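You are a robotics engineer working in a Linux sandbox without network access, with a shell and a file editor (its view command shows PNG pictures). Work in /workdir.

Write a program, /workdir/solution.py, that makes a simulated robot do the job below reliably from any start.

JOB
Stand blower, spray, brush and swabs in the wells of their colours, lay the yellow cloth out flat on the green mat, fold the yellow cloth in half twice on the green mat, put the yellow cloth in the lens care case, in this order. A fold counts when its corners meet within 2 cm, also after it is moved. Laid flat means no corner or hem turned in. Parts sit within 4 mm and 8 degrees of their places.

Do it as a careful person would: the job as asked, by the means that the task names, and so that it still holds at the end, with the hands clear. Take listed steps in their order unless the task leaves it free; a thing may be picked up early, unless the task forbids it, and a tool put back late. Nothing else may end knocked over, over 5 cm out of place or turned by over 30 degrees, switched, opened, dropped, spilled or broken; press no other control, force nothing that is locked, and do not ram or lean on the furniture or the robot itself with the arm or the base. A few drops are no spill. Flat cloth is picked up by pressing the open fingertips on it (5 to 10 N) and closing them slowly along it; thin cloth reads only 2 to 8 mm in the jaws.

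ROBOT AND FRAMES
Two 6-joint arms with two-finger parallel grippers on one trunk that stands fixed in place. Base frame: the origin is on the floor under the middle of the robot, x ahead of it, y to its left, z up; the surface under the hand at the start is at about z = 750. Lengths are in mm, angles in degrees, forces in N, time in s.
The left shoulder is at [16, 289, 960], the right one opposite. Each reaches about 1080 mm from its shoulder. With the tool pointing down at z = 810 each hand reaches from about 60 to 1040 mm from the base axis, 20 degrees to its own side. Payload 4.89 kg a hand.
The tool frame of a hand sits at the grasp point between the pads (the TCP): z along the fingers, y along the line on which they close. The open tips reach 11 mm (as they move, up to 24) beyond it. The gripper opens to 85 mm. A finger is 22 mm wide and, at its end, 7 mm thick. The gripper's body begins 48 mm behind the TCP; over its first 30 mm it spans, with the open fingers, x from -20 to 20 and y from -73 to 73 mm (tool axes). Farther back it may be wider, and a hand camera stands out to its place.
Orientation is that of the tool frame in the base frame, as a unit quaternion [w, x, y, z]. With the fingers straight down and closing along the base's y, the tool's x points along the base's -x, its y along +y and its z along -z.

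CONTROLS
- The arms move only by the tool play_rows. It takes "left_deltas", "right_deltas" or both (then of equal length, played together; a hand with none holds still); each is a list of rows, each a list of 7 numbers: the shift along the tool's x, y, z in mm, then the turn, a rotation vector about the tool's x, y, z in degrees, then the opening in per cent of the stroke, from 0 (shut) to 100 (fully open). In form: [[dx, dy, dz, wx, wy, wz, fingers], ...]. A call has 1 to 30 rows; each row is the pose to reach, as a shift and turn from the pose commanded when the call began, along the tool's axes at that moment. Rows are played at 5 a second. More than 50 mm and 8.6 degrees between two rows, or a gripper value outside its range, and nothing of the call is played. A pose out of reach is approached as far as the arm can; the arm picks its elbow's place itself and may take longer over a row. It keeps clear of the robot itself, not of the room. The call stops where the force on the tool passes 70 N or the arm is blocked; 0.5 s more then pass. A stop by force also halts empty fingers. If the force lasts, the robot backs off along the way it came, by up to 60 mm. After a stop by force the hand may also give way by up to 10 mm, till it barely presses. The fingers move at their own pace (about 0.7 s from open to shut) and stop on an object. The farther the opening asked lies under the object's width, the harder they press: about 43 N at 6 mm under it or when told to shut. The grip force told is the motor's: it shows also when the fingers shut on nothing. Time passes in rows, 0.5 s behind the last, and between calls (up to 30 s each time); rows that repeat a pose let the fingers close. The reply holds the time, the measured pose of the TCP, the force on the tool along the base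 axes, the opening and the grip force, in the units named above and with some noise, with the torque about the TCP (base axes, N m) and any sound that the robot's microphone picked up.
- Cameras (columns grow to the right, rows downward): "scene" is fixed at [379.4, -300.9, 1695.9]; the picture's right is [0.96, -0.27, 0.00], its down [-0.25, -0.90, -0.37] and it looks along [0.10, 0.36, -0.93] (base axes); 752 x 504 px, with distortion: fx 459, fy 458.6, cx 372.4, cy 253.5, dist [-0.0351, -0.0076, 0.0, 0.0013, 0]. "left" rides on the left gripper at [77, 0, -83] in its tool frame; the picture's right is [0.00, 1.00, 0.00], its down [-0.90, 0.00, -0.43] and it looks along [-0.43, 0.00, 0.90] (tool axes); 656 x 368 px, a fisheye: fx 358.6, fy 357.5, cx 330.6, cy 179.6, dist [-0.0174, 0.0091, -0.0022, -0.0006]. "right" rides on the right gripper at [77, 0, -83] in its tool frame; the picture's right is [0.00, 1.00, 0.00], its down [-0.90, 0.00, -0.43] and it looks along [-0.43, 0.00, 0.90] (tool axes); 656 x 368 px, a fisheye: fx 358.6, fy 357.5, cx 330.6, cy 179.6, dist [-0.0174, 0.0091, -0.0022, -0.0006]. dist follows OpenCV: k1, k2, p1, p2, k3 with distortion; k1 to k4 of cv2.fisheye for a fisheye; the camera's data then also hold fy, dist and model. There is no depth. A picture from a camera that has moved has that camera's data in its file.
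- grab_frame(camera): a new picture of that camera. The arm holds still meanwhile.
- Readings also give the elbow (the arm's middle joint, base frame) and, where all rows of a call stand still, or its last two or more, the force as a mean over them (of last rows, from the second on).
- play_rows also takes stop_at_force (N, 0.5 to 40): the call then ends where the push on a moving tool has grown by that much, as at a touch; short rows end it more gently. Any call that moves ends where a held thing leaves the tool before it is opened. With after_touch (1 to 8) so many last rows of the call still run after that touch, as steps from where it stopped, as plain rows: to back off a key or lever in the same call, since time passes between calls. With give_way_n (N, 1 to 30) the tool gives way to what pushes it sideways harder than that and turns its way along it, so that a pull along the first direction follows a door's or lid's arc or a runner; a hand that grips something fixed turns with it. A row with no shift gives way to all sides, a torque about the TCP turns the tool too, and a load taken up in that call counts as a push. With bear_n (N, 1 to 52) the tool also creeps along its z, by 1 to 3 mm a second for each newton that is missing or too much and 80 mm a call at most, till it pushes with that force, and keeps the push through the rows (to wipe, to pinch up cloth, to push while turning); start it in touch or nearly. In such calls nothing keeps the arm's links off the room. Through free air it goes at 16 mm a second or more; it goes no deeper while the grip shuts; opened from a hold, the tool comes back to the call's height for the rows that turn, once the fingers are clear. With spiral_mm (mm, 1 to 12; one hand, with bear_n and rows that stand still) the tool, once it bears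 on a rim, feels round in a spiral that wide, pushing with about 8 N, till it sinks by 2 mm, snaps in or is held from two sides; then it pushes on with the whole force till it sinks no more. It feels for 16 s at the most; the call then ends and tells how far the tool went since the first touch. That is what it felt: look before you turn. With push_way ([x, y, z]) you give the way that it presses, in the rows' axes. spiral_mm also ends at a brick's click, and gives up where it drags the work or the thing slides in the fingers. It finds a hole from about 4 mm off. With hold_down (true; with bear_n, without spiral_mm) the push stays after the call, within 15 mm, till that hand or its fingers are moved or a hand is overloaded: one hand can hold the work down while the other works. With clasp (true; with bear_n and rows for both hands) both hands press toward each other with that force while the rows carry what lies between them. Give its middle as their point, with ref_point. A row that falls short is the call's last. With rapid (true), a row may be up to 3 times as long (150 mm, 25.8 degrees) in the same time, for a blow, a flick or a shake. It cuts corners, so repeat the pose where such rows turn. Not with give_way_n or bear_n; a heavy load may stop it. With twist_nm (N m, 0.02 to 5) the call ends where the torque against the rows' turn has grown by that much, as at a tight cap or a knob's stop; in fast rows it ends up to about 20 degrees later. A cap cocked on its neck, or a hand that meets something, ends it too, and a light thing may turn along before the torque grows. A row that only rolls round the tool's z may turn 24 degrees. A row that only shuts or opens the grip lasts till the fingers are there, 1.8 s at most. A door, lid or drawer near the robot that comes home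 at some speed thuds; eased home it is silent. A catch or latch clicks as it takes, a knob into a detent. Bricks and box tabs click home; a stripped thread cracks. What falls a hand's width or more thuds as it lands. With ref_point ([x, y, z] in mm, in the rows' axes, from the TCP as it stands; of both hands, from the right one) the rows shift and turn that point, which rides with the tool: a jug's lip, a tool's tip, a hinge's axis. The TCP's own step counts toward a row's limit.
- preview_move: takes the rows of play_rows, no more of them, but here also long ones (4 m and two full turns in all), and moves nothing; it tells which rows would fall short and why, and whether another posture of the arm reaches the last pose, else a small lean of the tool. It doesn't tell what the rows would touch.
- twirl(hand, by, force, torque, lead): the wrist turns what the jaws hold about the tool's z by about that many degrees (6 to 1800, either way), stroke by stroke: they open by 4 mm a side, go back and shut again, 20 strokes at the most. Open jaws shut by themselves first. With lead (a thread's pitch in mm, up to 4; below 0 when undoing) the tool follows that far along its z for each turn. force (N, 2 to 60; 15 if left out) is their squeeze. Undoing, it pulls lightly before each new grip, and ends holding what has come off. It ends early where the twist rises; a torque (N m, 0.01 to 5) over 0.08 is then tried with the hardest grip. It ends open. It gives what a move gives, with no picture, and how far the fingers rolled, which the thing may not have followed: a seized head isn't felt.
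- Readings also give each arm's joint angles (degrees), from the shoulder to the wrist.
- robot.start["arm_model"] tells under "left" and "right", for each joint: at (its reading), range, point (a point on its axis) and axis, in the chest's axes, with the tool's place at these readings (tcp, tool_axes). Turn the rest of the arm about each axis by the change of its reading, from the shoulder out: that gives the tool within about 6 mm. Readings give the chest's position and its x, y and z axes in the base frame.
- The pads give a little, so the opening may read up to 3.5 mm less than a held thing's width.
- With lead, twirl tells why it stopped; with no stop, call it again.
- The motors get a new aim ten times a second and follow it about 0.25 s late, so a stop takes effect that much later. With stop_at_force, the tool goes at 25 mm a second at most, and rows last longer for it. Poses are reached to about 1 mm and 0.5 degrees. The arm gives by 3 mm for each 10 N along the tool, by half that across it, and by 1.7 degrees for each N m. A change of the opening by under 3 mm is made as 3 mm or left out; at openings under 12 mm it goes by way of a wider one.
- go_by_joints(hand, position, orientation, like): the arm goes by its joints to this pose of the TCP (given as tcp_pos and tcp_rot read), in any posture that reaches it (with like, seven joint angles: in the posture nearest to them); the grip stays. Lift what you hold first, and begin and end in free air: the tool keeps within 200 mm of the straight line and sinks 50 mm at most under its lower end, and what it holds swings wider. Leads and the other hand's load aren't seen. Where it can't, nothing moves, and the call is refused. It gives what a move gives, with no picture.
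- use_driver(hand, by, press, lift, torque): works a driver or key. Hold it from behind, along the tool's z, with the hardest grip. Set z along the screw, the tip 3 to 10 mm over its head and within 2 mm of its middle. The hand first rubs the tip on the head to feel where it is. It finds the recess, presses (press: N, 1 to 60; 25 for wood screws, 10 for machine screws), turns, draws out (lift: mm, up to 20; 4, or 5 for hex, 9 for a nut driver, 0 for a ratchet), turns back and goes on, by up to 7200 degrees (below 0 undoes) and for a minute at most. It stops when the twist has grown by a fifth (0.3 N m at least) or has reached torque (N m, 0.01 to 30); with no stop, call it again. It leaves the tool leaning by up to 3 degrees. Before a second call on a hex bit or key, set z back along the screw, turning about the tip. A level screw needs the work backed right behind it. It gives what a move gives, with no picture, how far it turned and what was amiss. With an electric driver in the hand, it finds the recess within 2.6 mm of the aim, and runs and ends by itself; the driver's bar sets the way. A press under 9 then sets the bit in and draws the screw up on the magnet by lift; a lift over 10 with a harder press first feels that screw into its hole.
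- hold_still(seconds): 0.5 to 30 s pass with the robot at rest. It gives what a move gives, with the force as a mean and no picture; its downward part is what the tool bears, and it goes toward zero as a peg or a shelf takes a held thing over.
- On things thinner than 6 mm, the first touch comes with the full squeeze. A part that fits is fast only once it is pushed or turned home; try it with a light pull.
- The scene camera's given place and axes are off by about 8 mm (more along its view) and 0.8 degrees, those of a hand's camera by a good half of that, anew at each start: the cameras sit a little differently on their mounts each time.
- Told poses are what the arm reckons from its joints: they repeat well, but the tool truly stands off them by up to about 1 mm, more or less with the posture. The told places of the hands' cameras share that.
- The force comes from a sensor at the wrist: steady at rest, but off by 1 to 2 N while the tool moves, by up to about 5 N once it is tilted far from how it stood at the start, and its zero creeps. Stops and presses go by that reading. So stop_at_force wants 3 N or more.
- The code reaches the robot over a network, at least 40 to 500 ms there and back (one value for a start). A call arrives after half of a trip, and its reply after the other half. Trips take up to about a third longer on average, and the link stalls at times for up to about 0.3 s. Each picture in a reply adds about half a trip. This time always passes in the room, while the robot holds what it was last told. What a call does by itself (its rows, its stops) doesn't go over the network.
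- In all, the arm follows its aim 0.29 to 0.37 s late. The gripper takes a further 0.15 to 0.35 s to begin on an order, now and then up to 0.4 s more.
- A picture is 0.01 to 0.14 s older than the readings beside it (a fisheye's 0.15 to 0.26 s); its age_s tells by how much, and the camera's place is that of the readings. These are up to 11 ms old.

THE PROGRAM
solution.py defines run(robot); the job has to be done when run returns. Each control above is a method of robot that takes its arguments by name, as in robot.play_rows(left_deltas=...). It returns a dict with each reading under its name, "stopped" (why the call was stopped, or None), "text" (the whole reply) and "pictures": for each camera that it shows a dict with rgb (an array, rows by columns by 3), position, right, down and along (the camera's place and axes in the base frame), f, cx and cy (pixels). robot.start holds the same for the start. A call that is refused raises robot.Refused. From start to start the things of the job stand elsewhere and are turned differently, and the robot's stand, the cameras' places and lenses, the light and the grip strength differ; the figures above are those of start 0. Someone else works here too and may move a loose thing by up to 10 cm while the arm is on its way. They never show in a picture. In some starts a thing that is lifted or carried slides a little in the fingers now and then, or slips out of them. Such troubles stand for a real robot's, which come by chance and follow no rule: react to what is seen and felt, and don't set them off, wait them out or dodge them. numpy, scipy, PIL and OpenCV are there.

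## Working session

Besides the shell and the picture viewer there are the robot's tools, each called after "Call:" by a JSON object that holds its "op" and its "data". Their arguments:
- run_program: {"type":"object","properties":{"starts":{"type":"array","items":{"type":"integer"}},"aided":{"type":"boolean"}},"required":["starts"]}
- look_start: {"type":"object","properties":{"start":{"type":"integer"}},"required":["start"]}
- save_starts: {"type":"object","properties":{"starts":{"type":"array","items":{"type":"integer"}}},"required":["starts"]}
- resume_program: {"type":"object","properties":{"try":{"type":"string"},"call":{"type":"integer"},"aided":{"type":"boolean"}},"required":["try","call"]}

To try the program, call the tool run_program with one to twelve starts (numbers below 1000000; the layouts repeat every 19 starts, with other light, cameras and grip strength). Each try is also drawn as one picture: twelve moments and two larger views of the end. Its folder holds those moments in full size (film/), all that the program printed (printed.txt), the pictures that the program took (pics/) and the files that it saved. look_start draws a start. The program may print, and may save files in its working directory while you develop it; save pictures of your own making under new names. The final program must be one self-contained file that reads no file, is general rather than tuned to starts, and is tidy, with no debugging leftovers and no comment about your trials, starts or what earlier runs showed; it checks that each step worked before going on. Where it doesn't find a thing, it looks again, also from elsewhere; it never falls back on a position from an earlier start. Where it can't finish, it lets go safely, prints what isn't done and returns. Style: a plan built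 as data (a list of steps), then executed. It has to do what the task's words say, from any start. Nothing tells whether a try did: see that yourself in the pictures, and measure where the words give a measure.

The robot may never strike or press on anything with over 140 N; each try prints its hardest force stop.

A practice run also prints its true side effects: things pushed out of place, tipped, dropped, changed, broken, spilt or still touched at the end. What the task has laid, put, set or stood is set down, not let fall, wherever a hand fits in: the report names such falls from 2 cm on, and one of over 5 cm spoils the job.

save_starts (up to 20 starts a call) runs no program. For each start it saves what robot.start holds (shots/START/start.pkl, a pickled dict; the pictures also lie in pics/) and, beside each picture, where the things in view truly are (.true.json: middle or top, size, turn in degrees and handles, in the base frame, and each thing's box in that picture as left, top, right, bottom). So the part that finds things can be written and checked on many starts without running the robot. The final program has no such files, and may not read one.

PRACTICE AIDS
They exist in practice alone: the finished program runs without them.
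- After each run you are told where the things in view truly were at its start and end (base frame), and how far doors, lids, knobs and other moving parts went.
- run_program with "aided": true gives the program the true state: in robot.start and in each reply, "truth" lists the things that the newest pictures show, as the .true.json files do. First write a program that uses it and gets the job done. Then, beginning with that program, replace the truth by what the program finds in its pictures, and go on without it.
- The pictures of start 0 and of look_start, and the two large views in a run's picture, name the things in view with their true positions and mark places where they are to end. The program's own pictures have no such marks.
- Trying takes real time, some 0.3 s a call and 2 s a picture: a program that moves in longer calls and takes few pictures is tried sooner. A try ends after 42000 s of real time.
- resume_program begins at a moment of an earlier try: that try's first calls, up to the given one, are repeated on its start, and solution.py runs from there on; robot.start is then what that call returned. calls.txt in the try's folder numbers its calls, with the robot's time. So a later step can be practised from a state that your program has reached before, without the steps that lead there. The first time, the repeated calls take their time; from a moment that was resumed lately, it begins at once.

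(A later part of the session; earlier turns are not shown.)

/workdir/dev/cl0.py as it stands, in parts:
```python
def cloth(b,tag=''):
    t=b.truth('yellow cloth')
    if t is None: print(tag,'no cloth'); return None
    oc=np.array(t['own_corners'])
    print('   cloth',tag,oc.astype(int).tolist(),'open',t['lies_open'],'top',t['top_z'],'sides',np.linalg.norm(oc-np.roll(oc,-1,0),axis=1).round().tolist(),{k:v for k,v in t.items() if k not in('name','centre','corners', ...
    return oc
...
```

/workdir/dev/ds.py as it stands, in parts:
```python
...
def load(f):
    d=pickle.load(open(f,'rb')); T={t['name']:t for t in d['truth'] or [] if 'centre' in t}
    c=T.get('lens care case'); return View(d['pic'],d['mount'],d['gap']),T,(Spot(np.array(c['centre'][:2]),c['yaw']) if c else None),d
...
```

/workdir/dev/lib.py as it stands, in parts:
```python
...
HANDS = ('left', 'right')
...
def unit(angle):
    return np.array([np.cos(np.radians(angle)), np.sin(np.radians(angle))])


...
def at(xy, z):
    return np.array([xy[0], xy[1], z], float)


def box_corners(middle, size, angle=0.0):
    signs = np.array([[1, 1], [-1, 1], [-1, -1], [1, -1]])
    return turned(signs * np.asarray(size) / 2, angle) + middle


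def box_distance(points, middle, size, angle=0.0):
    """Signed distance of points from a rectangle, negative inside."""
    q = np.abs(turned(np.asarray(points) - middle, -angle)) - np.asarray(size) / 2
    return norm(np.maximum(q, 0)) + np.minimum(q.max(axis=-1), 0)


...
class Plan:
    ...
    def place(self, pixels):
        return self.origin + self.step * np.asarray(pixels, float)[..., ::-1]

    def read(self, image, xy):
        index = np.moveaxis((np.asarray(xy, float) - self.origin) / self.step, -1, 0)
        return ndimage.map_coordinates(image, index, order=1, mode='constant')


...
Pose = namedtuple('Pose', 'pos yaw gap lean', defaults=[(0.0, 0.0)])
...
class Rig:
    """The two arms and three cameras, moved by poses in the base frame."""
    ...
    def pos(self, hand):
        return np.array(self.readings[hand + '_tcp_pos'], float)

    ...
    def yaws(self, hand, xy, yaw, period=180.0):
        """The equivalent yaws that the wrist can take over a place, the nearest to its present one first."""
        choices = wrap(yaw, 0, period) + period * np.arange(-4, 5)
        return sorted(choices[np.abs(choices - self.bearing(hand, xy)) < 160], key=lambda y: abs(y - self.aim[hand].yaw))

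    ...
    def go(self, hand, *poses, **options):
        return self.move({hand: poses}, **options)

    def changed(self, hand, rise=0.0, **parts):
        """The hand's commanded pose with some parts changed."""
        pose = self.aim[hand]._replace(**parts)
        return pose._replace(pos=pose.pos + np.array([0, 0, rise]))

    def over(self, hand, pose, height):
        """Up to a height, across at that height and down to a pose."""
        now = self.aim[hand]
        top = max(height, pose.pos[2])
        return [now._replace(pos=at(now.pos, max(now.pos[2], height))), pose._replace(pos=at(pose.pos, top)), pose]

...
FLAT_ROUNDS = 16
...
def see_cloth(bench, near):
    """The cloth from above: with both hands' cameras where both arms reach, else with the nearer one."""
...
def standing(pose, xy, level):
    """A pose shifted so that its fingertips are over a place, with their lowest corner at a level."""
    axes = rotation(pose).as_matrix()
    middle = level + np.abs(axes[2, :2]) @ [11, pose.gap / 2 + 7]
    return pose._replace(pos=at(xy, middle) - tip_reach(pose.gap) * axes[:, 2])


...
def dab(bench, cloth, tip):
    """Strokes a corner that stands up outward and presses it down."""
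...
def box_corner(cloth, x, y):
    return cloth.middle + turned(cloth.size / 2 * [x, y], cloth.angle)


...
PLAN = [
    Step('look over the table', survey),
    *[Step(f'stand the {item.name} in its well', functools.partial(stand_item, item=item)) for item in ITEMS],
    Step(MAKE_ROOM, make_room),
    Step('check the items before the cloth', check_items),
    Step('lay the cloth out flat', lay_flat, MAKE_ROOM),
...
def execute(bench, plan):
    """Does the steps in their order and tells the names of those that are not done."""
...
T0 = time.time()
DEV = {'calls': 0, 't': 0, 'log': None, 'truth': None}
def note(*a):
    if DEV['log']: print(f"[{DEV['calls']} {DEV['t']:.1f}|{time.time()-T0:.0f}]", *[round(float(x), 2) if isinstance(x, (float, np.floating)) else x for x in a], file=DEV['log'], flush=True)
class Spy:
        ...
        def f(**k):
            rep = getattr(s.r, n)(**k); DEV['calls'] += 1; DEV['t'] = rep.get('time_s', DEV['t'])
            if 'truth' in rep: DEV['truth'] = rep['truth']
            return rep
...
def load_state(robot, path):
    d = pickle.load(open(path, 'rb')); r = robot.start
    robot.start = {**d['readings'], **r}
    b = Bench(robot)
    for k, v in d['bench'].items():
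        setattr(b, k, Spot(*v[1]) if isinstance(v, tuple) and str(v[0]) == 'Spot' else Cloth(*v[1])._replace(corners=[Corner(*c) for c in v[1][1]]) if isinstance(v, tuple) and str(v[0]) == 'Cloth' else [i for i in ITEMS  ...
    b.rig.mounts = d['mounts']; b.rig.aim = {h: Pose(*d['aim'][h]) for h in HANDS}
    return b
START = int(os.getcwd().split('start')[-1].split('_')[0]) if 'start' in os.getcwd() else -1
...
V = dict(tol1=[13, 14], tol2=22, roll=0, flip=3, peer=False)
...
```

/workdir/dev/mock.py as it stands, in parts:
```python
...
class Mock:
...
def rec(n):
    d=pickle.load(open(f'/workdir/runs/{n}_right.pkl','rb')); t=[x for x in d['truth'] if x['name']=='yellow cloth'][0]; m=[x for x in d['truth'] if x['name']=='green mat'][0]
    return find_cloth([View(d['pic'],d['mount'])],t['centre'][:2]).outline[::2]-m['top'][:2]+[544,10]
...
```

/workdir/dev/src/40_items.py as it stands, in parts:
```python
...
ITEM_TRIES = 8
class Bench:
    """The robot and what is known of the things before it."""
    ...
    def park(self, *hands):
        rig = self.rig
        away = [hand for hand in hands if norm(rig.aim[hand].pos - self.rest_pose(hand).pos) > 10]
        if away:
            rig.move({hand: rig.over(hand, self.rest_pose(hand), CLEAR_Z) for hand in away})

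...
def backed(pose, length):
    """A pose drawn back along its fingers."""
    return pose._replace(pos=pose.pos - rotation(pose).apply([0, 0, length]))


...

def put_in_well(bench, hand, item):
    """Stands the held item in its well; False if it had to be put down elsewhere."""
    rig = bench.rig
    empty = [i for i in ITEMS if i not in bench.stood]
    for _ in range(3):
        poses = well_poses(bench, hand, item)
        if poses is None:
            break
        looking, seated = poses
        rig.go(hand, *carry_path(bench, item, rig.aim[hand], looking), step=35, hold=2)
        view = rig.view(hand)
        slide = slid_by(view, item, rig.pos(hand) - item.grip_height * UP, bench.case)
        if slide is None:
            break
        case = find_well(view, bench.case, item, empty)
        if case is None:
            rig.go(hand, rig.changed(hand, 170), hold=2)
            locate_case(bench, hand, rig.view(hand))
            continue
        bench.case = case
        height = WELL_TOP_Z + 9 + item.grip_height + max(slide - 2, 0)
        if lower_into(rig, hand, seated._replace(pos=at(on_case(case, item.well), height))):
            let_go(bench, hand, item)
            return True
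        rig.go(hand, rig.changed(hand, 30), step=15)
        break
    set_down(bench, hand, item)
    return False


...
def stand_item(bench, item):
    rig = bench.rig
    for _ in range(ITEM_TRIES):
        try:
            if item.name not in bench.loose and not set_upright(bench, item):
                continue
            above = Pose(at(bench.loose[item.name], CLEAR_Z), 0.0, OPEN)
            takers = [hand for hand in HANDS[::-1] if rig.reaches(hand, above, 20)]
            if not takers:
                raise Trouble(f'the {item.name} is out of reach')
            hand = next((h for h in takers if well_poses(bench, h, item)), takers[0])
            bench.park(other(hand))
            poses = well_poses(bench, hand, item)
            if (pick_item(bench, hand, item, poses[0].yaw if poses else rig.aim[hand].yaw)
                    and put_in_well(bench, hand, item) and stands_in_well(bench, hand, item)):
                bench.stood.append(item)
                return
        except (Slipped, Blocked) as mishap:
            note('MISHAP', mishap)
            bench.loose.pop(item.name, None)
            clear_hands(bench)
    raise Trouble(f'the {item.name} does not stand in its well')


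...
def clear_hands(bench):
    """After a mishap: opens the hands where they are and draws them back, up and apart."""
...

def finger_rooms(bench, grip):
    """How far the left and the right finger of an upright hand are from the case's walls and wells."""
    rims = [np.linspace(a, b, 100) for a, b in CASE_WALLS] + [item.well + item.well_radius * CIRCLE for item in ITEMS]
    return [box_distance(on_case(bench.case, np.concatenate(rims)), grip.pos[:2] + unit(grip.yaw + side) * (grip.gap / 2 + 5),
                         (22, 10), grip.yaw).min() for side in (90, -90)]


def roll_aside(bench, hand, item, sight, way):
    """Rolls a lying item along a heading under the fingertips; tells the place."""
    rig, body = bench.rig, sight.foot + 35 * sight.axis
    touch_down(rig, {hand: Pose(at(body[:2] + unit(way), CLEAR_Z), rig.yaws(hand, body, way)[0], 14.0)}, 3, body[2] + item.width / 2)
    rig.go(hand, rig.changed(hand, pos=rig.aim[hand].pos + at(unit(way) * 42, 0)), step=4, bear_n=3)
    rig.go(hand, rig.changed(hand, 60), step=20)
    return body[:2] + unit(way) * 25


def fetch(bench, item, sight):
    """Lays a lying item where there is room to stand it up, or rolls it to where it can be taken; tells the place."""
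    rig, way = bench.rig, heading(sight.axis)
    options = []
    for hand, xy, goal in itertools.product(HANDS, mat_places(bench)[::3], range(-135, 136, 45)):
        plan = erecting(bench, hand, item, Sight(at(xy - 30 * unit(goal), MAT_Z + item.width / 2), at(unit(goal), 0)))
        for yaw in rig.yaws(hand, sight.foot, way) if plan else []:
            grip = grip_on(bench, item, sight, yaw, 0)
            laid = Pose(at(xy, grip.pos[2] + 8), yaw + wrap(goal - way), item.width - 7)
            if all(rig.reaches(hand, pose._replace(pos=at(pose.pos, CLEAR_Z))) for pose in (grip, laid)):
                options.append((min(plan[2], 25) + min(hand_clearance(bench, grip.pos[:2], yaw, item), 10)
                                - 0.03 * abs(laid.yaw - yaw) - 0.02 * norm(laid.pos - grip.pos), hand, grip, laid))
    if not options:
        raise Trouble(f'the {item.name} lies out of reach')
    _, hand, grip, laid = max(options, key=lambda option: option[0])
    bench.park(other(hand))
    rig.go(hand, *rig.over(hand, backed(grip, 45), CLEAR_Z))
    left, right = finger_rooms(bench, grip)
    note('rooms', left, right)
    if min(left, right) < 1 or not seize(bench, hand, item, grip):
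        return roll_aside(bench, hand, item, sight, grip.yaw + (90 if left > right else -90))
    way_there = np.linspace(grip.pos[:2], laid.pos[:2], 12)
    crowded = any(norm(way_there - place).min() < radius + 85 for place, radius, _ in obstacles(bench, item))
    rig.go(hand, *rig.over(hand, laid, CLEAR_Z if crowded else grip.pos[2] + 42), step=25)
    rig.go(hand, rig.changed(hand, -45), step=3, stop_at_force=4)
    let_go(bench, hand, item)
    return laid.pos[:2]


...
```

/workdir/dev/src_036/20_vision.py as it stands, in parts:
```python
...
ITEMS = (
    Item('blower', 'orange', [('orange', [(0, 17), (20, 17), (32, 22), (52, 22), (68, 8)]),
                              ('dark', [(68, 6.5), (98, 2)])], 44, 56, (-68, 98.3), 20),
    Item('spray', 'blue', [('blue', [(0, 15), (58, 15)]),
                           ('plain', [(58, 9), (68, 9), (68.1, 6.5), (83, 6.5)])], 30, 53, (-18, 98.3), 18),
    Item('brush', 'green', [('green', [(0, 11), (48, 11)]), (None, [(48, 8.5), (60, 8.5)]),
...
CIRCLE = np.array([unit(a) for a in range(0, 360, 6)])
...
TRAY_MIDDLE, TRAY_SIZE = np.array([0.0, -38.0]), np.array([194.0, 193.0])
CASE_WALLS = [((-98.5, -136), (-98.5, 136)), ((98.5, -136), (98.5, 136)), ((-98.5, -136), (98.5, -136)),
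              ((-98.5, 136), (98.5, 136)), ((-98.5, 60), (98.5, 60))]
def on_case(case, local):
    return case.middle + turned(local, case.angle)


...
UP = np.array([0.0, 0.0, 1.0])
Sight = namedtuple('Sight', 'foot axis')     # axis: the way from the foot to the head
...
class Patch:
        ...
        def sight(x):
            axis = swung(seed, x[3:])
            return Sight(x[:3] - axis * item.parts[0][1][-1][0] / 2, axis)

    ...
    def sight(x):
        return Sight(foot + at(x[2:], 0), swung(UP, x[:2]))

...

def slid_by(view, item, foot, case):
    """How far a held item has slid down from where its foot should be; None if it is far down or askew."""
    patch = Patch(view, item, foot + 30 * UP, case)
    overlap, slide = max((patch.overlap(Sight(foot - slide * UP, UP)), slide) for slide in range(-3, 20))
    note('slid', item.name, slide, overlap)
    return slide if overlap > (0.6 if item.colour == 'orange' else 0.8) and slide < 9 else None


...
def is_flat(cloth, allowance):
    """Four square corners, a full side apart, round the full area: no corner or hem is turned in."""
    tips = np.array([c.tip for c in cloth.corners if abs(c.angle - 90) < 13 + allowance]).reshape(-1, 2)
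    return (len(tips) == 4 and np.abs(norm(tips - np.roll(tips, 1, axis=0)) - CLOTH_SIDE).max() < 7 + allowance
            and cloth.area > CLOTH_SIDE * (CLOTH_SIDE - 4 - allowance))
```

```bash
cd /workdir/dev; python3 - <<'E'
import re
p='src/20_vision.py'; s=open(p).read()
s=s.replace('''def slid_by(view, item, foot, case):''','''def slid_by(view, item, foot, case, allowance):''')
s=s.replace('''overlap > (0.6 if item.colour == 'orange' else 0.8) and slide < 9''','''overlap > (0.55 if item.colour == 'orange' else 0.77) - allowance and slide < 9''')
open(p,'w').write(s)
p='src/40_items.py'; s=open(p).read()
s=s.replace('''def put_in_well(bench, hand, item):''','''def put_in_well(bench, hand, item, allowance):''')
s=s.replace('''item.grip_height * UP, bench.case)
''','''item.grip_height * UP, bench.case, allowance)
''')
s=s.replace('''    for _ in range(ITEM_TRIES):
''','''    for attempt in range(ITEM_TRIES):
''')
s=s.replace('''and put_in_well(bench, hand, item) and''','''and put_in_well(bench, hand, item, 0.06 * min(attempt, 4)) and''')
old=s[s.index('def finger_rooms'):s.index('def fetch')]
new='''def finger_rooms(bench, grip):
    """How far the ways of the left and the right finger of an upright hand are from the case's walls and wells."""
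    rims = [np.linspace(a, b, 100) for a, b in CASE_WALLS] + [item.well + item.well_radius * CIRCLE for item in ITEMS]
    reach = grip.gap / 2 + 10
    return [box_distance(on_case(bench.case, np.concatenate(rims)), grip.pos[:2] + unit(grip.yaw + side) * reach / 2,
                         (22, reach), grip.yaw).min() for side in (90, -90)]


def roll_aside(bench, hand, item, sight, way):
    """Rolls a lying item along a heading, in two strokes of the fingertips; tells the place."""
    rig, body = bench.rig, sight.foot + 35 * sight.axis
    top = standing(Pose(None, rig.yaws(hand, body, way)[0], 14.0), body[:2] + unit(way) * 2, body[2] + item.width / 2)
    for length in (18, 34):
        rig.go(hand, *rig.over(hand, backed(top, 12), rig.aim[hand].pos[2]))
        rig.go(hand, backed(top, -8), step=3, stop_at_force=3)
        rig.go(hand, rig.changed(hand, pos=rig.aim[hand].pos + at(unit(way) * length, 0)), step=4, hold=1, bear_n=3)
        rig.go(hand, rig.changed(hand, 40), step=20)
    return body[:2] + unit(way) * 25


'''
s=s.replace(old,new); open(p,'w').write(s)
E
cat > e27.py <<'E'
def lenient(f):
    def g(b):
        try: f(b)
        except Exception as e:
            note('TROUBLE', e, traceback.format_exc()[-500:]); print('trouble', e)
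            if f is lay_flat and not is_flat(see_cloth(b, b.cloth.middle), 14): raise
            if f is not lay_flat: clear_hands(b)
    return g
class Late(BaseException): pass
_play = Rig.play
def _timed(s, rows, options):
    if time.time() - T0 > 5600: raise Late
    return _play(s, rows, options)
Rig.play = _timed
def run(robot):
    global FLAT_ROUNDS, ITEM_TRIES
    b = Bench(Spy(robot)); V.update(tol1=[20, 22], tol2=35, roll=25 * (START % 2), flip=3 if START // 2 % 2 else -3, peer=True); note('V', V); FLAT_ROUNDS = 10; ITEM_TRIES = 5
    plan = [s._replace(action=lenient(s.action)) if 1 <= k <= 7 else s for k, s in enumerate(PLAN)]
    try: print(len(execute(b, plan)), 'left'); b.park(*HANDS)
    except Late: note('LATE'); print('late')
    except BaseException: note(traceback.format_exc()); print('exception')
E
./mk.sh e27.py
cat > /tmp/mk27.py <<'E'
import sys; sys.argv=['x','191']; sys.path.insert(0,'/workdir/dev')
from mock import *
import shutil
exec(open('/workdir/dev/e27.py').read(), lib.__dict__)
path='/workdir/runs/007_start64/state_room.pkl'
def bench(shapes):
    m=Mock(shapes,pickle.load(open(path,'rb'))['readings']); b=load_state(Spy(m),path); b.rig.mounts={}; return b,m
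lib.locate_case=lambda bench,hand,view=None: bench.case
lib.find_case=lambda *a: None
lib.TWO_LAYERS=1.5
def stage(f,shapes,pushes=()):
    b,m=bench(shapes); pushes=list(pushes); di=lib.smooth
    def d(*a): di(*a); m.shapes=pushes.pop(0)
    lib.smooth=d
    if f is not lay_flat: see_cloth(b,shapes[0].mean(0))
    f(b); lib.smooth=di; print('done',f.__name__,round(DEV['t']),end='; '); shutil.copy('log.txt',f'log_{f.__name__}.txt'); return b
for roll,flip in ((0,3),(25,-3)):
    V.update(roll=roll,flip=flip,peer=True)
    stage(lay_flat,[rec('007_start64/v117'),rec('007_start49/v161'),box_corners([564,2],[232,246],2)],[[box_corners([545,2],[246,246],1)]])
    stage(fold_once,[box_corners([545,2],[246,246],1),box_corners([545,6],[128,246],35)])
    stage(fold_again,[box_corners([545,6],[128,246],35),box_corners([520,-4],[126,126],1)])
    b,m=bench([0]); tray=on_case(b.case,TRAY_MIDDLE)
    b=stage(pack,[box_corners([520,-4],[126,126],1),box_corners(tray,[126,126],b.case.angle)])
b,m=bench([box_corners([545,2],[246,246],1)]); see_cloth(b,np.array([545,2.]))
dab(b,b.cloth,box_corner(b.cloth,1,1))
roll_aside(b,'left',ITEMS[2],Sight(np.array([600,100,763.]),np.array([1.,0,0])),90); print(finger_rooms(b,Pose(np.array([600,100,780.]),0,42.)))
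E
cd /workdir; time python3 /tmp/mk27.py
```

```text
done lay_flat 90; done fold_once 36; done fold_again 62; done pack 46; done lay_flat 90; done fold_once 36; done fold_again 64; done pack 47; [34.24210818742273, 65.24210818742273]
real	0m7.001s
user	0m11.273s
sys	0m0.747s
```

```bash
cd /workdir; cut -c1-200 /tmp/mock_start191/log_fold_again.txt | sed 's/array//g' | head -50; echo; cut -c1-200 runs/036_start178/log.txt | sed 's/array//g' | head -60
```

```text
[191 3.5|5] move None {} ('left', ([ 487.,  136., 1117.]), ([-0.1, -0.4, -0.1]), 85.0) ('right', ([ 484.72, -123.59, 1117.49]), ([ 0.1, -0.6, -0.6]), 85.0)
[192 3.5|5] view left
[193 3.5|5] view right
[193 3.5|5] TRUE seen [[630, -200, 751], [580, -280, 751], [547, -411, 751], [713, -287, 755]] open 0.35 top 810.0 sides [94.0, 135.0, 207.0, 120.0]
[193 3.5|5] outline area 0.53 [545.     5.86] [129.53 247.31] 35.01 [([562, -131], 91, 0.3, 96), ([668, -57], 90, 0.3, 147), ([527, 143], 89, 0.6, 358), ([421, 70], 89, 0.2, 341)]
[193 3.5|5] ENDS [597.74  43.14] [492.48 -30.33]
[194 9.4|5] move None {} ('left', ([638.13,  71.33, 894.43]), ([-0.1, -0.4, -0.1]), 39.99999999999999) ('right', ([452.92, -57.94, 894.43]), ([ 0.1, -0.6, -0.6]), 39.99999999999999
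[195 9.4|5] view left
[195 9.4|5] differs 0
[196 9.4|5] view right
[196 9.4|5] differs 0
[197 10.9|5] move None {} ('left', ([608.67,  50.77, 817.39]), ([-0.1, -0.4, -0.1]), 39.99999999999999)
[198 12.2|5] move None {} ('left', ([595.5 ,  41.57, 782.95]), ([-0.1, -0.4, -0.1]), 39.99999999999999)
[199 14.1|5] move None {'bear_n': 7} ('left', ([595.5 ,  41.57, 777.  ]), ([-0.1, -0.4, -0.1]), 39.99999999999999)
[200 15.6|5] move None {'bear_n': 7} ('left', ([595.5 ,  41.57, 777.  ]), ([-0.1, -0.4, -0.1]), 2.0)
[201 16.9|5] move None {} ('left', ([595.5 ,  41.57, 791.  ]), ([-0.1, -0.4, -0.1]), 2.0)
[201 16.9|5] PINCH [2.0] [2.0]
[202 19.0|5] move None {} ('left', ([581.21,  31.6 , 840.3 ]), ([-0.1, -0.4, -0.1]), 2.0)
[203 20.5|5] move None {} ('right', ([482.38, -37.38, 817.39]), ([ 0.1, -0.6, -0.6]), 39.99999999999999)
[204 21.8|5] move None {} ('right', ([495.55, -28.19, 782.95]), ([ 0.1, -0.6, -0.6]), 39.99999999999999)
[205 23.7|5] move None {'bear_n': 7} ('right', ([495.55, -28.19, 777.  ]), ([ 0.1, -0.6, -0.6]), 39.99999999999999)
[206 25.2|5] move None {'bear_n': 7} ('right', ([495.55, -28.19, 777.  ]), ([ 0.1, -0.6, -0.6]), 2.0)
[207 26.5|5] move None {} ('right', ([495.55, -28.19, 791.  ]), ([ 0.1, -0.6, -0.6]), 2.0)
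[207 26.5|5] PINCH [2.0] [2.0]
[208 26.5|5] view right
[208 26.5|5] TRUE hem pinched [[630, -200, 751], [580, -280, 751], [547, -411, 751], [713, -287, 755]] open 0.35 top 810.0 sides [94.0, 135.0, 207.0, 120.0]
[209 28.6|5] move None {} ('left', ([580.58,  31.16, 846.  ]), ([-0.1, -0.4, -0.1]), 2.0) ('right', ([492.  , -30.66, 847.89]), ([ 0.1, -0.6, -0.6]), 2.0)
[210 32.9|5] move touch {'stop_at_force': 3} ('left', ([580.58,  31.16, 846.  ]), ([-0.1, -0.4, -0.1]), 2.0) ('right', ([487.08, -34.1 , 847.89]), ([ 0.1, -0.6, -0.6]), 2.0)
[211 33.8|5] move None {} ('left', ([579.85,  30.65, 844.09]), ([-0.1, -0.4, -0.1]), 2.0) ('right', ([488.  , -33.46, 845.99]), ([ 0.1, -0.6, -0.6]), 2.0)
[211 33.8|5] TAUT2 96.03 101.8 [2.0, 2.0]
[212 33.8|5] view right
[212 33.8|5] TRUE taut [[630, -200, 751], [580, -280, 751], [547, -411, 751], [713, -287, 755]] open 0.35 top 810.0 sides [94.0, 135.0, 207.0, 120.0]
[213 37.7|5] move None {} ('left', ([348.14,  55.26, 909.09]), ([-0.1, -0.4, -0.1]), 2.0) ('right', ([348.14, -56.76, 910.99]), ([ 0.1, -0.6, -0.6]), 2.0)
[213 37.7|5] TRUE hanging [[630, -200, 751], [580, -280, 751], [547, -411, 751], [713, -287, 755]] open 0.35 top 810.0 sides [94.0, 135.0, 207.0, 120.0]
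[213 37.7|5] GAPS hanging [94, 227, 120, 135, 133, 207] [2.0, 2.0]
[214 41.6|5] move None {} ('left', ([422.99,  55.26, 791.06]), ([-0.1, -0.4, -0.1]), 2.0) ('right', ([423.05, -56.76, 792.95]), ([ 0.1, -0.6, -0.6]), 2.0)
[215 45.5|5] move None {} ('left', ([570.48,  55.26, 789.02]), ([-0.1, -0.4, -0.1]), 2.0) ('right', ([571.28, -56.76, 790.74]), ([ 0.1, -0.6, -0.6]), 2.0)
[216 45.5|5] view right
[216 45.5|5] TRUE held [[630, -200, 751], [580, -280, 751], [547, -411, 751], [713, -287, 755]] open 0.35 top 810.0 sides [94.0, 135.0, 207.0, 120.0]
[216 45.5|5] GAPS held [94, 227, 120, 135, 133, 207] [2.0, 2.0]
[217 46.4|5] move None {} ('left', ([570.48,  55.26, 789.93]), ([-0.1, -0.4, -0.1]), 2.0) ('right', ([571.28, -56.76, 788.09]), ([ 0.1, -0.6, -0.6]), 2.0)
[218 47.7|5] move None {} ('left', ([570.48,  55.26, 789.93]), ([-0.1, -0.4, -0.1]), 16.0) ('right', ([571.28, -56.76, 788.09]), ([ 0.1, -0.6, -0.6]), 16.0)
[219 49.2|5] move None {} ('left', ([597.71,  82.61, 848.32]), ([-0.1, -0.4, -0.1]), 16.0) ('right', ([600.85, -59.2 , 851.5 ]), ([ 0.1, -0.6, -0.6]), 16.0)
[220 53.9|5] move None {} ('left', ([ 459.14,  124.98, 1117.  ]), ([-0.1, -0.4, -0.1]), 85.0) ('right', ([ 459.14, -135.02, 1117.  ]), ([ 0.1, -0.6, -0.6]), 85.0)
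[221 53.9|5] view left
[222 53.9|5] view right
[222 53.9|6] TRUE seen [[630, -200, 751], [580, -280, 751], [547, -411, 751], [713, -287, 755]] open 0.35 top 810.0 sides [94.0, 135.0, 207.0, 120.0]
[222 53.9|6] outline area 0.27 [520.03  -4.03] [127.4  128.04] 1.2 [([458, -68], 92, 0.3, 216), ([584, -66], 86, 0.6, 141), ([581, 60], 90, 0.6, 264), ([455, 58], 90, 0.4, 311)]
[222 53.9|6] TRUE fold2 [[630, -200, 751], [580, -280, 751], [547, -411, 751], [713, -287, 755]] open 0.35 top 810.0 sides [94.0, 135.0, 207.0, 120.0]
[222 53.9|6] GAPS fold2 [94, 227, 120, 135, 133, 207] [127.4  128.04] 0.99

[0 0.0|2] ENDS [591.03  39.61] [489.48 -31.64]
[1 224.6|15] move None {} ('left', ([611.1,  52.8, 841.1]), ([-0.4, -0.3,  0.1]), 39.3) ('right', ([469.9, -43.9, 840.2]), ([0.4, 0.1, 0.2]), 39.3)
[2 226.4|24] move None {} ('left', ([589. ,  36.9, 782.6]), ([-0.2,  0.1,  0.6]), 39.3)
[3 228.3|43] move None {'bear_n': 7} ('left', ([587.2,  34.8, 778.1]), ([0.9, 2.2, 6.9]), 39.9)
[4 231.4|83] CALL 3.1 {'left_deltas': [[0.0, 0.0, 0.0, 0.0, 0.0, 0.0, 35.294117647058826], [0.0, 0.0, 0.0, 0.0, 0.0, 0.0, 23.52941176470588], [0.0, 0.0, 0.0, 0.0, 0.0, 0.0, 11.76470588235294], [0.0, 0
[4 231.4|83] move None {'bear_n': 7} ('left', ([587.7,  34.3, 779.3]), ([ 1. , -0.3,  7.9]), 3.3)
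[5 232.7|98] CALL 1.3 {'left_deltas': [[-5.955545238233413, 0.060936683883701326, -12.669955313098487, 0.0, 0.0, 0.0, 0.0], [-5.955545238233413, 0.060936683883701326, -12.669955313098487, 0.0, 0.0, 0.
[5 232.7|98] move None {} ('left', ([586.6,  34.9, 790.5]), ([-0.9, -0.6, -0.4]), 2.6)
[5 232.7|98] PINCH [3.3] [2.6]
[6 234.7|123] move None {} ('left', ([571.3,  25. , 837.6]), ([-0.6,  0. , -0.4]), 2.6)
[7 236.6|149] move None {} ('right', ([492. , -28. , 782.5]), ([ 0.4, -0.2,  0.8]), 39.3)
[8 238.5|176] move None {'bear_n': 7} ('right', ([494.2, -27. , 775.8]), ([-2.9, -1.6,  6.5]), 39.6)
[9 245.9|293] CALL 7.4 {'right_deltas': [[0.0, 0.0, 0.0, 0.0, 0.0, 0.0, 35.294117647058826], [0.0, 0.0, 0.0, 0.0, 0.0, 0.0, 23.52941176470588], [0.0, 0.0, 0.0, 0.0, 0.0, 0.0, 11.76470588235294], [0.0,
[9 245.9|293] move None {'bear_n': 7} ('right', ([494.3, -26.7, 777.4]), ([-2.5, -1.4,  6.2]), 3.3)
[10 247.2|314] CALL 1.3 {'right_deltas': [[-5.947378421352639, -0.03808114243427288, -12.673880216406493, 0.0, 0.0, 0.0, 0.0], [-5.947378421352639, -0.03808114243427288, -12.673880216406493, 0.0, 0.0,
[10 247.2|314] move None {} ('right', ([494.7, -26.3, 789.3]), ([0.4, 0.2, 0.1]), 3.3)
[10 247.2|314] PINCH [3.3] [3.3]
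[10 247.2|314] TRUE pinched [[562, -106, 755], [565, -103, 753], [449, 66, 765], [451, 65, 765]] open 0.33 top 829.0 sides [5.0, 205.0, 2.0, 204.0]
[10 247.2|314] SIDES [  2.   5. 204. 205.]
[10 247.2|314] LINE [61.   38.21 48.94] [87.03563437573543]
[11 249.3|345] move None {} ('left', ([571.4,  24.5, 843.6]), ([-0.5, -0.1,  0.2]), 2.6) ('right', ([492.2, -32.9, 845.7]), ([-0.1, -0.3, -0.3]), 3.3)
[12 252.6|392] move stopped in row 14 (right hand): the force on the tool changed by as much as was asked; the commanded pose now lies on the row's line, as far along as the tool got {'stop_at_force':
[12 252.6|392] TAUT 87.04 [106.16200040684036] [2.6, 3.3]
[13 252.6|395] view right
[13 252.6|395] TRUE taut [[525, -103, 760], [529, -98, 753], [442, 26, 753], [443, 23, 755]] open 0.29 top 838.0 sides [9.0, 151.0, 4.0, 150.0]
[14 256.4|455] move None {} ('left', ([348.5,  56.2, 909.7]), ([-0.1, -0.1,  0. ]), 2.6) ('right', ([348.7, -60.2, 911.8]), ([ 0.1,  0.9, -0.3]), 3.3)
[15 256.4|458] view right
[16 256.4|462] view left
[16 256.4|462] TRUE out [[363, -48, 784], [361, -53, 777], [349, -57, 777], [335, -54, 790]] open 0.13 top 905.0 sides [9.0, 13.0, 19.0, 29.0]
[16 256.4|462] GAPS out [9, 18, 29, 13, 29, 19]
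[17 259.8|514] move None {} ('left', ([388.8,  56.5, 791.4]), ([-0.5, -0.2,  0.4]), 2.6) ('right', ([388.4, -60. , 793.6]), ([-0.9,  0. , -0.1]), 3.3)
[18 259.8|519] view right
[18 259.8|519] TRUE edge [[383, -59, 666], [380, -54, 660], [369, -57, 661], [359, -52, 675]] open 0.11 top 787.0 sides [8.0, 11.0, 18.0, 27.0]
[19 261.6|550] move None {} ('left', ([434. ,  56.1, 791.2]), ([-0.1,  0.1, -0.3]), 2.6) ('right', ([433.7, -60.3, 793.3]), ([-0.3,  0.3,  0.2]), 3.3)
[20 261.6|553] view right
[20 261.6|553] TRUE half [[383, -63, 708], [376, -53, 702], [367, -59, 702], [365, -58, 704]] open 0.17 top 787.0 sides [14.0, 11.0, 3.0, 19.0]
[20 261.6|553] GAPS half [14, 18, 19, 11, 12, 3] [([-0.1,  0.1, -0.3]), ([-0.3,  0.3,  0.2])]
[21 264.4|608] move None {} ('left', ([558.9,  56.5, 791.3]), ([-0.6, -0.2,  0.6]), 2.6) ('right', ([558. , -59.7, 793.1]), ([-0.8,  0.4,  0.2]), 3.3)
[22 264.4|612] view right
[23 264.4|616] view left
[23 264.4|616] TRUE laid [[468, -63, 753], [459, -54, 753], [455, -61, 759], [454, -58, 761]] open 0.24 top 787.0 sides [13.0, 10.0, 4.0, 17.0]
[23 264.4|616] GAPS laid [13, 14, 17, 10, 10, 4] [2.6, 3.3] [([-0.6, -0.2,  0.6]), ([-0.8,  0.4,  0.2])]
[24 265.6|633] CALL 1.2 {'left_deltas': [[1.0557389369493813, 2.2498316431678905e-16, 2.4871650723044536, 0.0, 0.0, 0.0, 0.0]], 'right_deltas': [[0.2308987533465395, -2.2954227186623957e-17, 6.6120751
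[24 265.6|633] move None {} ('left', ([558.7,  56.5, 789.4]), ([0.3, 0.4, 2. ]), 3.3) ('right', ([558.2, -59.3, 789. ]), ([-0.7,  1.2,  6.2]), 3.3)
[25 268.2|667] CALL 2.6 {'left_deltas': [[0.0, 0.0, 0.0, 0.0, 0.0, 0.0, 18.823529411764707], [0.0, 0.0, 0.0, 0.0, 0.0, 0.0, 18.823529411764707], [0.0, 0.0, 0.0, 0.0, 0.0, 0.0, 18.823529411764707]], 'r
[25 268.2|667] move None {} ('left', ([559. ,  56.7, 788.4]), ([-0.1,  0.1,  0.2]), 15.8) ('right', ([558.3, -58.9, 789.7]), ([-0.2,  0.4,  0.4]), 15.8)
[26 269.6|679] CALL 1.4 {'left_deltas': [[5.2395753767446636e-15, -1.9555605836231183e-16, -12.499999999999993, 0.0, 0.0, 0.0, 18.823529411764707], [1.0479150753489327e-14, -3.9111211672462366e-16, -2
[26 269.6|679] move None {} ('left', ([559.3,  83.9, 853. ]), ([ 0.6,  0.3, -0.6]), 15.8) ('right', ([558.6, -62.1, 856.6]), ([-0.3,  0.2, -0.3]), 15.8)
[27 274.3|693] move None {} ('left', ([ 485.2,  127.3, 1117.4]), ([ 0.3, -0.1,  0.1]), 85.1) ('right', ([ 485.5, -132.8, 1117.2]), ([ 0.3,  0.6, -0.2]), 85.1)
[28 274.3|695] view left
[29 274.3|697] view right
[29 274.3|697] TRUE seen [[468, -63, 753], [458, -54, 753], [455, -60, 760], [454, -57, 761]] open 0.27 top 770.0 sides [13.0, 10.0, 3.0, 17.0]
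[29 274.3|697] outline area 0.26 [516.49  -0.54] [131.04 125.4 ] 1.43 [([455, -60], 100, 1.5, 0), ([583, -58], 92, 2.5, 115), ([579, 59], 94, 2.2, 166), ([452, 60], 90, 3.2, 114)]
[29 274.3|697] TRUE fold2 [[468, -63, 753], [458, -54, 753], [455, -60, 760], [454, -57, 761]] open 0.27 top 770.0 sides [13.0, 10.0, 3.0, 17.0]
[29 274.3|697] GAPS fold2 [13, 15, 17, 10, 9, 3] [131.04 125.4 ]
[29 274.3|697] STATE packet
[30 277.8|705] move None {} ('right', ([ 339.3, -519.4, 1027.7]), ([ 0. ,  0.3, -0.6]), 85.1)
[31 282.3|716] move None {} ('left', ([559.6,  74.6, 833.8]), ([-0.1,  0.1,  0.8]), 27.7)
[32 282.3|718] view left
[33 284.1|728] move None {} ('left', ([558.9,  54.6, 788.1]), ([-0.1,  0.2,  1. ]), 27.7)
```

```bash
cd /workdir; cut -c1-170 /tmp/mock_start191/log_pack.txt | sed 's/array//g' | head -50; echo; cut -c1-170 runs/037_start178/log.txt | sed 's/array//g' | head -50; cat dev/e26.py
```

```text
[228 3.5|6] move None {} ('left', ([ 462.,  126., 1117.]), ([-0.1, -0.4, -0.1]), 85.0) ('right', ([ 459.76, -133.69, 1117.47]), ([ 0.1, -0.6, -0.6]), 
[229 3.5|6] view left
[230 3.5|6] view right
[230 3.5|6] TRUE seen [[630, -200, 751], [580, -280, 751], [547, -411, 751], [713, -287, 755]] open 0.35 top 810.0 sides [94.0, 135.0, 207.0, 120.0]
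[230 3.5|6] outline area 0.27 [519.93  -4.17] [127.25 127.77] 0.89 [([457, -68], 87, 0.5, 216), ([583, -66], 90, 0.7, 141), ([581, 60], 89, 0.4, 264), ([455, 57], 89, 0.4
[231 6.6|6] move None {} ('right', ([ 340., -520., 1030.]), ([ 0.1, -0.6, -0.6]), 85.0)
[231 6.6|6] ways [[12.0, -19.0, -90.0], [18.0, -19.0, 90.0], [1.0, 71.0, -90.0], [4.0, 161.0, -90.0], [9.0, 161.0, 90.0]]
[232 10.5|6] move None {} ('left', ([582.63,  21.8 , 904.87]), ([-0.1, -0.4, -0.1]), 32.0)
[233 10.5|6] view left
[233 10.5|6] differs 0
[233 10.5|6] CREASE [583.01  -3.19] [583.02  -3.19]
[234 12.8|6] move None {} ('left', ([580.68,  -3.23, 783.4 ]), ([-0.1, -0.4, -0.1]), 32.0)
[235 14.7|6] move None {'bear_n': 6} ('left', ([580.68,  -3.23, 777.  ]), ([-0.1, -0.4, -0.1]), 32.0)
[236 16.2|6] move None {'bear_n': 6} ('left', ([575.12,  -3.32, 777.  ]), ([-0.1, -0.4, -0.1]), 19.999999999999996)
[237 18.3|6] move None {'bear_n': 6} ('left', ([552.12,  -3.67, 777.  ]), ([-0.1, -0.4, -0.1]), 13.999999999999998)
[238 20.4|6] move None {'bear_n': 6} ('left', ([565.94,  -3.46, 777.  ]), ([-0.1, -0.4, -0.1]), 11.9)
[239 21.5|6] move None {'bear_n': 6} ('left', ([562.52,  -3.51, 777.  ]), ([-0.1, -0.4, -0.1]), 2.0)
[240 22.8|6] move None {} ('left', ([562.52,  -3.51, 789.  ]), ([-0.1, -0.4, -0.1]), 2.0)
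[240 22.8|6] SCOOP 2.0 [554.03  -3.64 755.77]
[241 22.8|6] view left
[241 22.8|6] TRUE scooped [[630, -200, 751], [580, -280, 751], [547, -411, 751], [713, -287, 755]] open 0.35 top 810.0 sides [94.0, 135.0, 207.0, 120.0]
[242 26.3|6] move None {} ('left', ([ 517.53,   -4.21, 1002.8 ]), ([-0.1, -0.4, -0.1]), 2.0)
[243 26.3|6] view left
[243 26.3|6] TRUE hang [[630, -200, 751], [580, -280, 751], [547, -411, 751], [713, -287, 755]] open 0.35 top 810.0 sides [94.0, 135.0, 207.0, 120.0]
[243 26.3|6] GAPS hang [94, 227, 120, 135, 133, 207] 2.0
[243 26.3|6] ways [[12.0, -19.0, -90.0], [18.0, -19.0, 90.0], [1.0, 71.0, -90.0], [4.0, 161.0, -90.0], [9.0, 161.0, 90.0]]
[244 31.6|6] move None {} ('left', ([ 430.9 ,  329.47, 1002.8 ]), ([-0.1, -0.4, -0.1]), 2.0)
[245 31.6|6] view left
[246 31.6|6] view scene
[246 31.6|6] ways [[12.0, -19.0, -90.0], [18.0, -19.0, 90.0], [1.0, 71.0, -90.0], [4.0, 161.0, -90.0], [9.0, 161.0, 90.0]]
[247 32.9|6] move None {} ('left', ([ 430.9 ,  329.47, 1001.  ]), ([-0.1, -0.4, -0.1]), 2.0)
[248 35.0|6] move None {} ('left', ([430.9 , 329.47, 883.  ]), ([-0.1, -0.4, -0.1]), 2.0)
[249 39.9|6] move None {} ('left', ([591.81, 274.62, 793.  ]), ([-0.1, -0.4, -0.1]), 2.0)
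[250 39.9|6] view left
[250 39.9|6] TRUE laid [[630, -200, 751], [580, -280, 751], [547, -411, 751], [713, -287, 755]] open 0.35 top 810.0 sides [94.0, 135.0, 207.0, 120.0]
[250 39.9|6] GAPS laid [94, 227, 120, 135, 133, 207] [-0.1 -0.4 -0.1] 2.0 -18.82 90
[251 40.8|6] move None {} ('left', ([591.81, 274.62, 787.  ]), ([-0.1, -0.4, -0.1]), 2.0)
[252 42.1|6] move None {} ('left', ([591.81, 274.62, 787.  ]), ([-0.1, -0.4, -0.1]), 16.0)
[253 43.4|6] move None {} ('left', ([591.81, 274.62, 857.  ]), ([-0.1, -0.4, -0.1]), 16.0)
[254 46.9|6] move None {} ('left', ([525.32, 289.78, 997.  ]), ([-0.1, -0.4, -0.1]), 85.0)
[255 46.9|6] view left
[255 46.9|6] TRUE seen [[630, -200, 751], [580, -280, 751], [547, -411, 751], [713, -287, 755]] open 0.35 top 810.0 sides [94.0, 135.0, 207.0, 120.0]
[255 46.9|6] outline area 0.26 [546.37 289.61] [125.68 125.61] -18.77 [([467, 250], 90, -0.0, 479), ([585, 210], 91, -0.0, 413), ([625, 328], 90, -0.0, 528), ([507, 369],
[255 46.9|6] TRUE tray [[630, -200, 751], [580, -280, 751], [547, -411, 751], [713, -287, 755]] open 0.35 top 810.0 sides [94.0, 135.0, 207.0, 120.0]
[255 46.9|6] GAPS tray [94, 227, 120, 135, 133, 207] [125.68 125.61] 1.0

[0 0.0|762] VARIANT 0
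[1 277.7|772] move None {} ('right', ([ 339.2, -519.4, 1027.9]), ([ 0.1,  0.2, -0.3]), 85.1)
[2 281.6|784] move None {} ('left', ([580.3,  24.6, 877.4]), ([ 0. , -0.3,  0.5]), 39.9)
[3 281.6|786] view left
[3 281.6|786] CREASE [580.99   1.07] -4.9
[4 284.2|797] move None {} ('left', ([573.2,   1.5, 783.4]), ([-0.1, -0.6,  0.6]), 30.7)
[5 286.1|817] move None {'bear_n': 6} ('left', ([573. ,   1.7, 778. ]), ([0.2, 1.1, 6.9]), 31.4)
[6 286.1|820] view left
[6 286.1|820] PIN [547.1    0.22 756.77]
[7 287.7|836] move None {'bear_n': 6} ('left', ([569.8,   0.3, 778.4]), ([3.2, 0.6, 5.3]), 20.5)
[8 287.7|839] view left
[8 287.7|839] TRUE stage [[468, -63, 753], [458, -54, 755], [456, -60, 761], [456, -57, 762]] open 0.26 top 769.0 sides [14.0, 9.0, 3.0, 16.0]
[9 290.7|886] move None {'bear_n': 6} ('left', ([545.9,  -0.4, 778.1]), ([2.4, 0.8, 6.9]), 15.2)
[10 290.7|890] view left
[10 290.7|890] TRUE stage [[468, -63, 753], [458, -54, 754], [456, -60, 760], [455, -57, 762]] open 0.26 top 775.0 sides [13.0, 9.0, 4.0, 17.0]
[11 292.9|925] move None {'bear_n': 6} ('left', ([561.2,   1.2, 781.3]), ([ 3.9, -0.9,  5.4]), 11.6)
[12 292.9|928] view left
[12 292.9|928] TRUE stage [[468, -63, 753], [458, -54, 754], [455, -60, 760], [455, -57, 761]] open 0.26 top 774.0 sides [13.0, 9.0, 3.0, 16.0]
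[13 294.8|955] move None {'bear_n': 6} ('left', ([554.1,   0.6, 781.1]), ([3.2, 0.5, 4.1]), 4.3)
[14 294.8|958] view left
[14 294.8|958] TRUE stage [[468, -63, 753], [454, -55, 753], [450, -61, 759], [449, -58, 760]] open 0.25 top 774.0 sides [16.0, 9.0, 3.0, 21.0]
[15 296.2|981] move None {} ('left', ([552.5,   0.6, 789. ]), ([ 0.3, -0.1, -0.4]), 4.3)
[15 296.2|981] PINCH 4.3
[16 296.2|984] view left
[17 299.4|1029] move None {} ('left', ([508.7,  -0.8, 925.9]), ([ 0.6, -0.2, -0.2]), 4.3)
[18 299.4|1032] view left
[19 299.4|1035] view scene
[19 299.4|1035] TRUE hang [[512, -56, 793], [508, -49, 786], [498, -51, 786], [495, -48, 790]] open 0.11 top 915.0 sides [11.0, 10.0, 6.0, 19.0]
[19 299.4|1035] GAPS hang [11, 16, 19, 10, 14, 6] 4.3
[20 302.6|1081] move None {} ('left', ([509.4, 171.6, 929.2]), ([-0.1,  0. ,  0.4]), 4.3)
[21 305.3|1128] move None {} ('left', ([527. , 224.4, 875.1]), ([ 0.3, -0.7, -0.3]), 4.3)
[22 305.3|1132] view left
[22 305.3|1132] TRUE comb [[556, 164, 757], [554, 156, 753], [554, 148, 756], [559, 150, 758]] open 0.16 top 865.0 sides [9.0, 9.0, 6.0, 14.0]
[23 309.3|1212] move None {} ('left', ([565.4, 336.2, 793.7]), ([ 0.1, -0.6,  0.5]), 4.3)
[24 309.3|1216] view left
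[24 309.3|1216] TRUE laid [[587, 221, 758], [582, 217, 762], [582, 215, 768], [582, 215, 770]] open 0.25 top 785.0 sides [8.0, 6.0, 2.0, 14.0]
[24 309.3|1216] GAPS laid [8, 13, 14, 6, 8, 2] [ 0.1 -0.6  0.5] 4.3
[25 310.3|1239] move None {} ('left', ([565.3, 336. , 787.5]), ([ 0.1, -0.1,  1.2]), 4.3)
[26 312.0|1264] move None {} ('left', ([565.3, 336. , 787.5]), ([-0.1, -0.2,  0.6]), 16.5)
[27 313.3|1276] move None {} ('left', ([565.2, 336.1, 857.9]), ([-0.1,  0.1, -0.1]), 16.5)
[28 315.6|1283] move None {} ('left', ([527.3, 288.2, 997.1]), ([ 0.1, -0.3,  0.3]), 85.1)
[29 315.6|1286] view left
[29 315.6|1286] case [560.84 324.3  341.18] 2.12 1.17
[29 315.6|1286] TRUE seen [[587, 221, 758], [582, 217, 762], [582, 215, 769], [582, 216, 770]] open 0.27 top 772.0 sides [8.0, 7.0, 1.0, 14.0]
[29 315.6|1286] outline area 0.28 [550.78 293.66] [130.56 134.12] -21.81 [([466, 255], 91, -0.0, 122), ([587, 210], 88, -0.0, 7), ([636, 331], 80, -0.1, 121), ([514, 374]
[29 315.6|1286] TRUE tray [[587, 221, 758], [582, 217, 762], [582, 215, 769], [582, 216, 770]] open 0.27 top 772.0 sides [8.0, 7.0, 1.0, 14.0]
[29 315.6|1286] GAPS tray [8, 13, 14, 7, 8, 1] [130.56 134.12]
def press(rig, grips, force, level=MAT_Z):
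    touches = {hand: standing(grip, grip.pos, level) for hand, grip in grips.items()}
    rig.move({hand: [backed(pose, 18), backed(pose, 6)] for hand, pose in touches.items()}, step=15, hold=1)
    rig.move({hand: [rig.aim[hand]] for hand in grips}, hold=5, bear_n=force)
def crease_seen(b, hand, edge, outward):
    rig = b.rig; pose = Pose(at(edge, MAT_Z + 125), heading(outward) - 90, 40.)
    rig.go(hand, *rig.over(hand, pose._replace(pos=pose.pos + at(unit(heading(outward) + 90), 0) * 25), CLEAR_Z), hold=2)
    plan = Plan(rig.view(hand), edge, 50, MAT_Z + 9, 1.0); pts = plan.xy[yellow_patch(plan)] - edge
    side = cross(outward, pts); ahead = np.median([(pts[np.abs(side - t) < 1] @ outward).max() for t in range(-14, 15, 4)])
    note('CREASE', edge, ahead); return edge + outward * ahead
def rocked(pin, outward, gap, rock):
    """pin: outer tip edge of the inner finger"""
    pose = Pose(None, heading(outward) - 90, float(gap), outward * rock)
    across, along = at(outward * unit(rock)[0], unit(rock)[1]), rotation(pose).apply([0, 0, 1])
    return pose._replace(pos=pin + across * (gap / 2 + 7) - along * tip_reach(gap))
def scoop(b, edge, outward, inside, stages, force=6):
    rig, hand = b.rig, 'left'
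    first = rocked(at(edge - outward * (inside + 7), MAT_Z + 7), outward, *stages[0][0])
    rig.go(hand, backed(first, 25), backed(first, 5), step=20, hold=1)
    rig.go(hand, rig.aim[hand], hold=5, bear_n=force); spy(rig, hand)
    pin = at(edge - outward * (inside + 7), MAT_Z + 7 + rig.aim[hand].pos[2] - first.pos[2]); note('PIN', pin)
    for stage in stages[1:]:
        rig.go(hand, *[rocked(pin, outward, *s) for s in stage], hold=1, bear_n=force); spy(rig, hand); ct('stage')
    rig.go(hand, rig.changed(hand, 10), hold=2); note('PINCH', rig.width(hand)); spy(rig, hand)
def hang_and_lay(b, outward, flip=False, lean=0):
    rig, hand = b.rig, 'left'; begin, b.busy = rig.aim[hand]._replace(lean=(0., 0.)), hand
    rig.go(hand, *[standing(begin, begin.pos[:2] - outward * back, MAT_Z + rise) for back, rise in ((5, 35), (30, 90), (45, 150))], step=20, hold=2)
    spy(rig, hand); rig.view('scene'); note('GAPS hang', gaps(ct('hang')), rig.width(hand))
    if rig.width(hand) < V['least']: return
    way = wrap(b.case.angle + 90); roll = 90 if flip else -90
    wall = on_case(b.case, TRAY_MIDDLE) - unit(way) * TRAY_SIZE[0] / 2
    path = [standing(Pose(None, wrap(way + roll, -30), 0.0, -unit(way) * lean * share), wall + unit(way) * ahead, CASE_FLOOR_Z + rise)
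            for ahead, rise, share in ((-26, 150, 0), (-26, 104, 0), (0, 102, 0), (30, 96, .3), (55, 78, .6), (72, 55, 1), (90, 32, 1), (148, 14, 1))]
    rig.go(hand, path[0], step=25, hold=2); rig.go(hand, *path[1:4], step=12); spy(rig, hand); ct('comb')
    rig.go(hand, *path[4:], step=12, hold=1); spy(rig, hand); note('GAPS laid', gaps(ct('laid')), rig.force(hand), rig.width(hand)); b.busy = None
    release(rig, [hand], 16, CASE_FLOOR_Z, 8); check_packed(b)
def trailer(hold, course, tray, way):
    """places and headings of the hold"""
    line, path = unit(way), []
    middle = hold - unit(course) * 55
    while (hold - tray) @ line < 50 and len(path) < 90:
        goal = tray + line * ((hold - tray) @ line + 45)
        hold = hold + 8 * unit(course + np.clip(wrap(heading(goal - hold) - course), -60, 60))
        course = wrap(heading(hold - middle), course); middle = hold - unit(course) * 55
        path.append((hold, course))
    return path
def t_drag(b, edge, outward):
    rig, hand = b.rig, 'left'; course = heading(outward)
    grip = Pose(at(edge - outward * (V['fold_in'] + 10), CLEAR_Z), course, 40., -outward * 25)
    rig.go(hand, backed(standing(grip, grip.pos, MAT_Z), 70))
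    press(rig, {hand: grip}, 7, MAT_Z + 4); ok = shut_on_cloth(rig, [hand], 7); spy(rig, hand); rig.view('scene'); ct('pinched')
    if not ok: return
    tray, way = on_case(b.case, TRAY_MIDDLE), wrap(b.case.angle + 90); b.busy = hand
    path = trailer(tip_of(rig.aim[hand])[:2], course, tray, way); note('PATH', [(np.round(p).tolist(), round(c)) for p, c in path[::4]])
    poses = [standing(Pose(None, c, 0., -unit(c) * 25), p, MAT_Z + np.interp((p - tray) @ unit(way) + 97, [-70, -25, 50, 120], [16, 37, 37, 14])) for p, c in path]
    third = len(poses) // 3
    for part in (poses[:third:2], poses[third:2 * third:2], poses[2 * third:-1:2] + poses[-1:]):
        rig.go(hand, *part, step=18); spy(rig, hand); note('GAPS drag', gaps(ct('drag')), rig.width(hand))
    b.busy = None; release(rig, [hand], 36, CASE_FLOOR_Z, 8); check_packed(b)
def run(robot):
    b = load_state(Spy(robot), '/workdir/runs/036_start178/state_packet.pkl')
    k = int(open('/workdir/dev/counter').read()); open('/workdir/dev/counter', 'w').write(str(k + 1)); note('VARIANT', k)
    V.update(tol=30, fold_in=7, least=2.8)
    try:
        b.park('right'); p = b.cloth; outward = unit(p.angle); edge = crease_seen(b, 'left', edge_along(p, p.middle, outward), outward)
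        if k == 0:
            scoop(b, edge, outward, 22, [[(32, -8)], [(26, -9), (20, -10), (20, -10)], [(20, 5), (17, 20), (14, 35)], [(11.9, 33), (11.9, 0)], [(0, 0)]]); hang_and_lay(b, outward)
        if k == 1: t_drag(b, edge, outward)
    except Exception: note(traceback.format_exc()); print('exception')
```

```bash
cd /workdir; cp -r dev/src dev/src_038; python3 -c "import ast;ast.parse(open('solution.py').read())"; tail -22 solution.py | head -5
```

```text
        if rig.reaches('right', pose): rig.go('right', *rig.over('right', pose, 830), hold=2); rig.view('right'); note('PEER', xy_list(xy), yaw)
def lenient(f):
    def g(b):
        try: f(b)
        except Exception as e:
```

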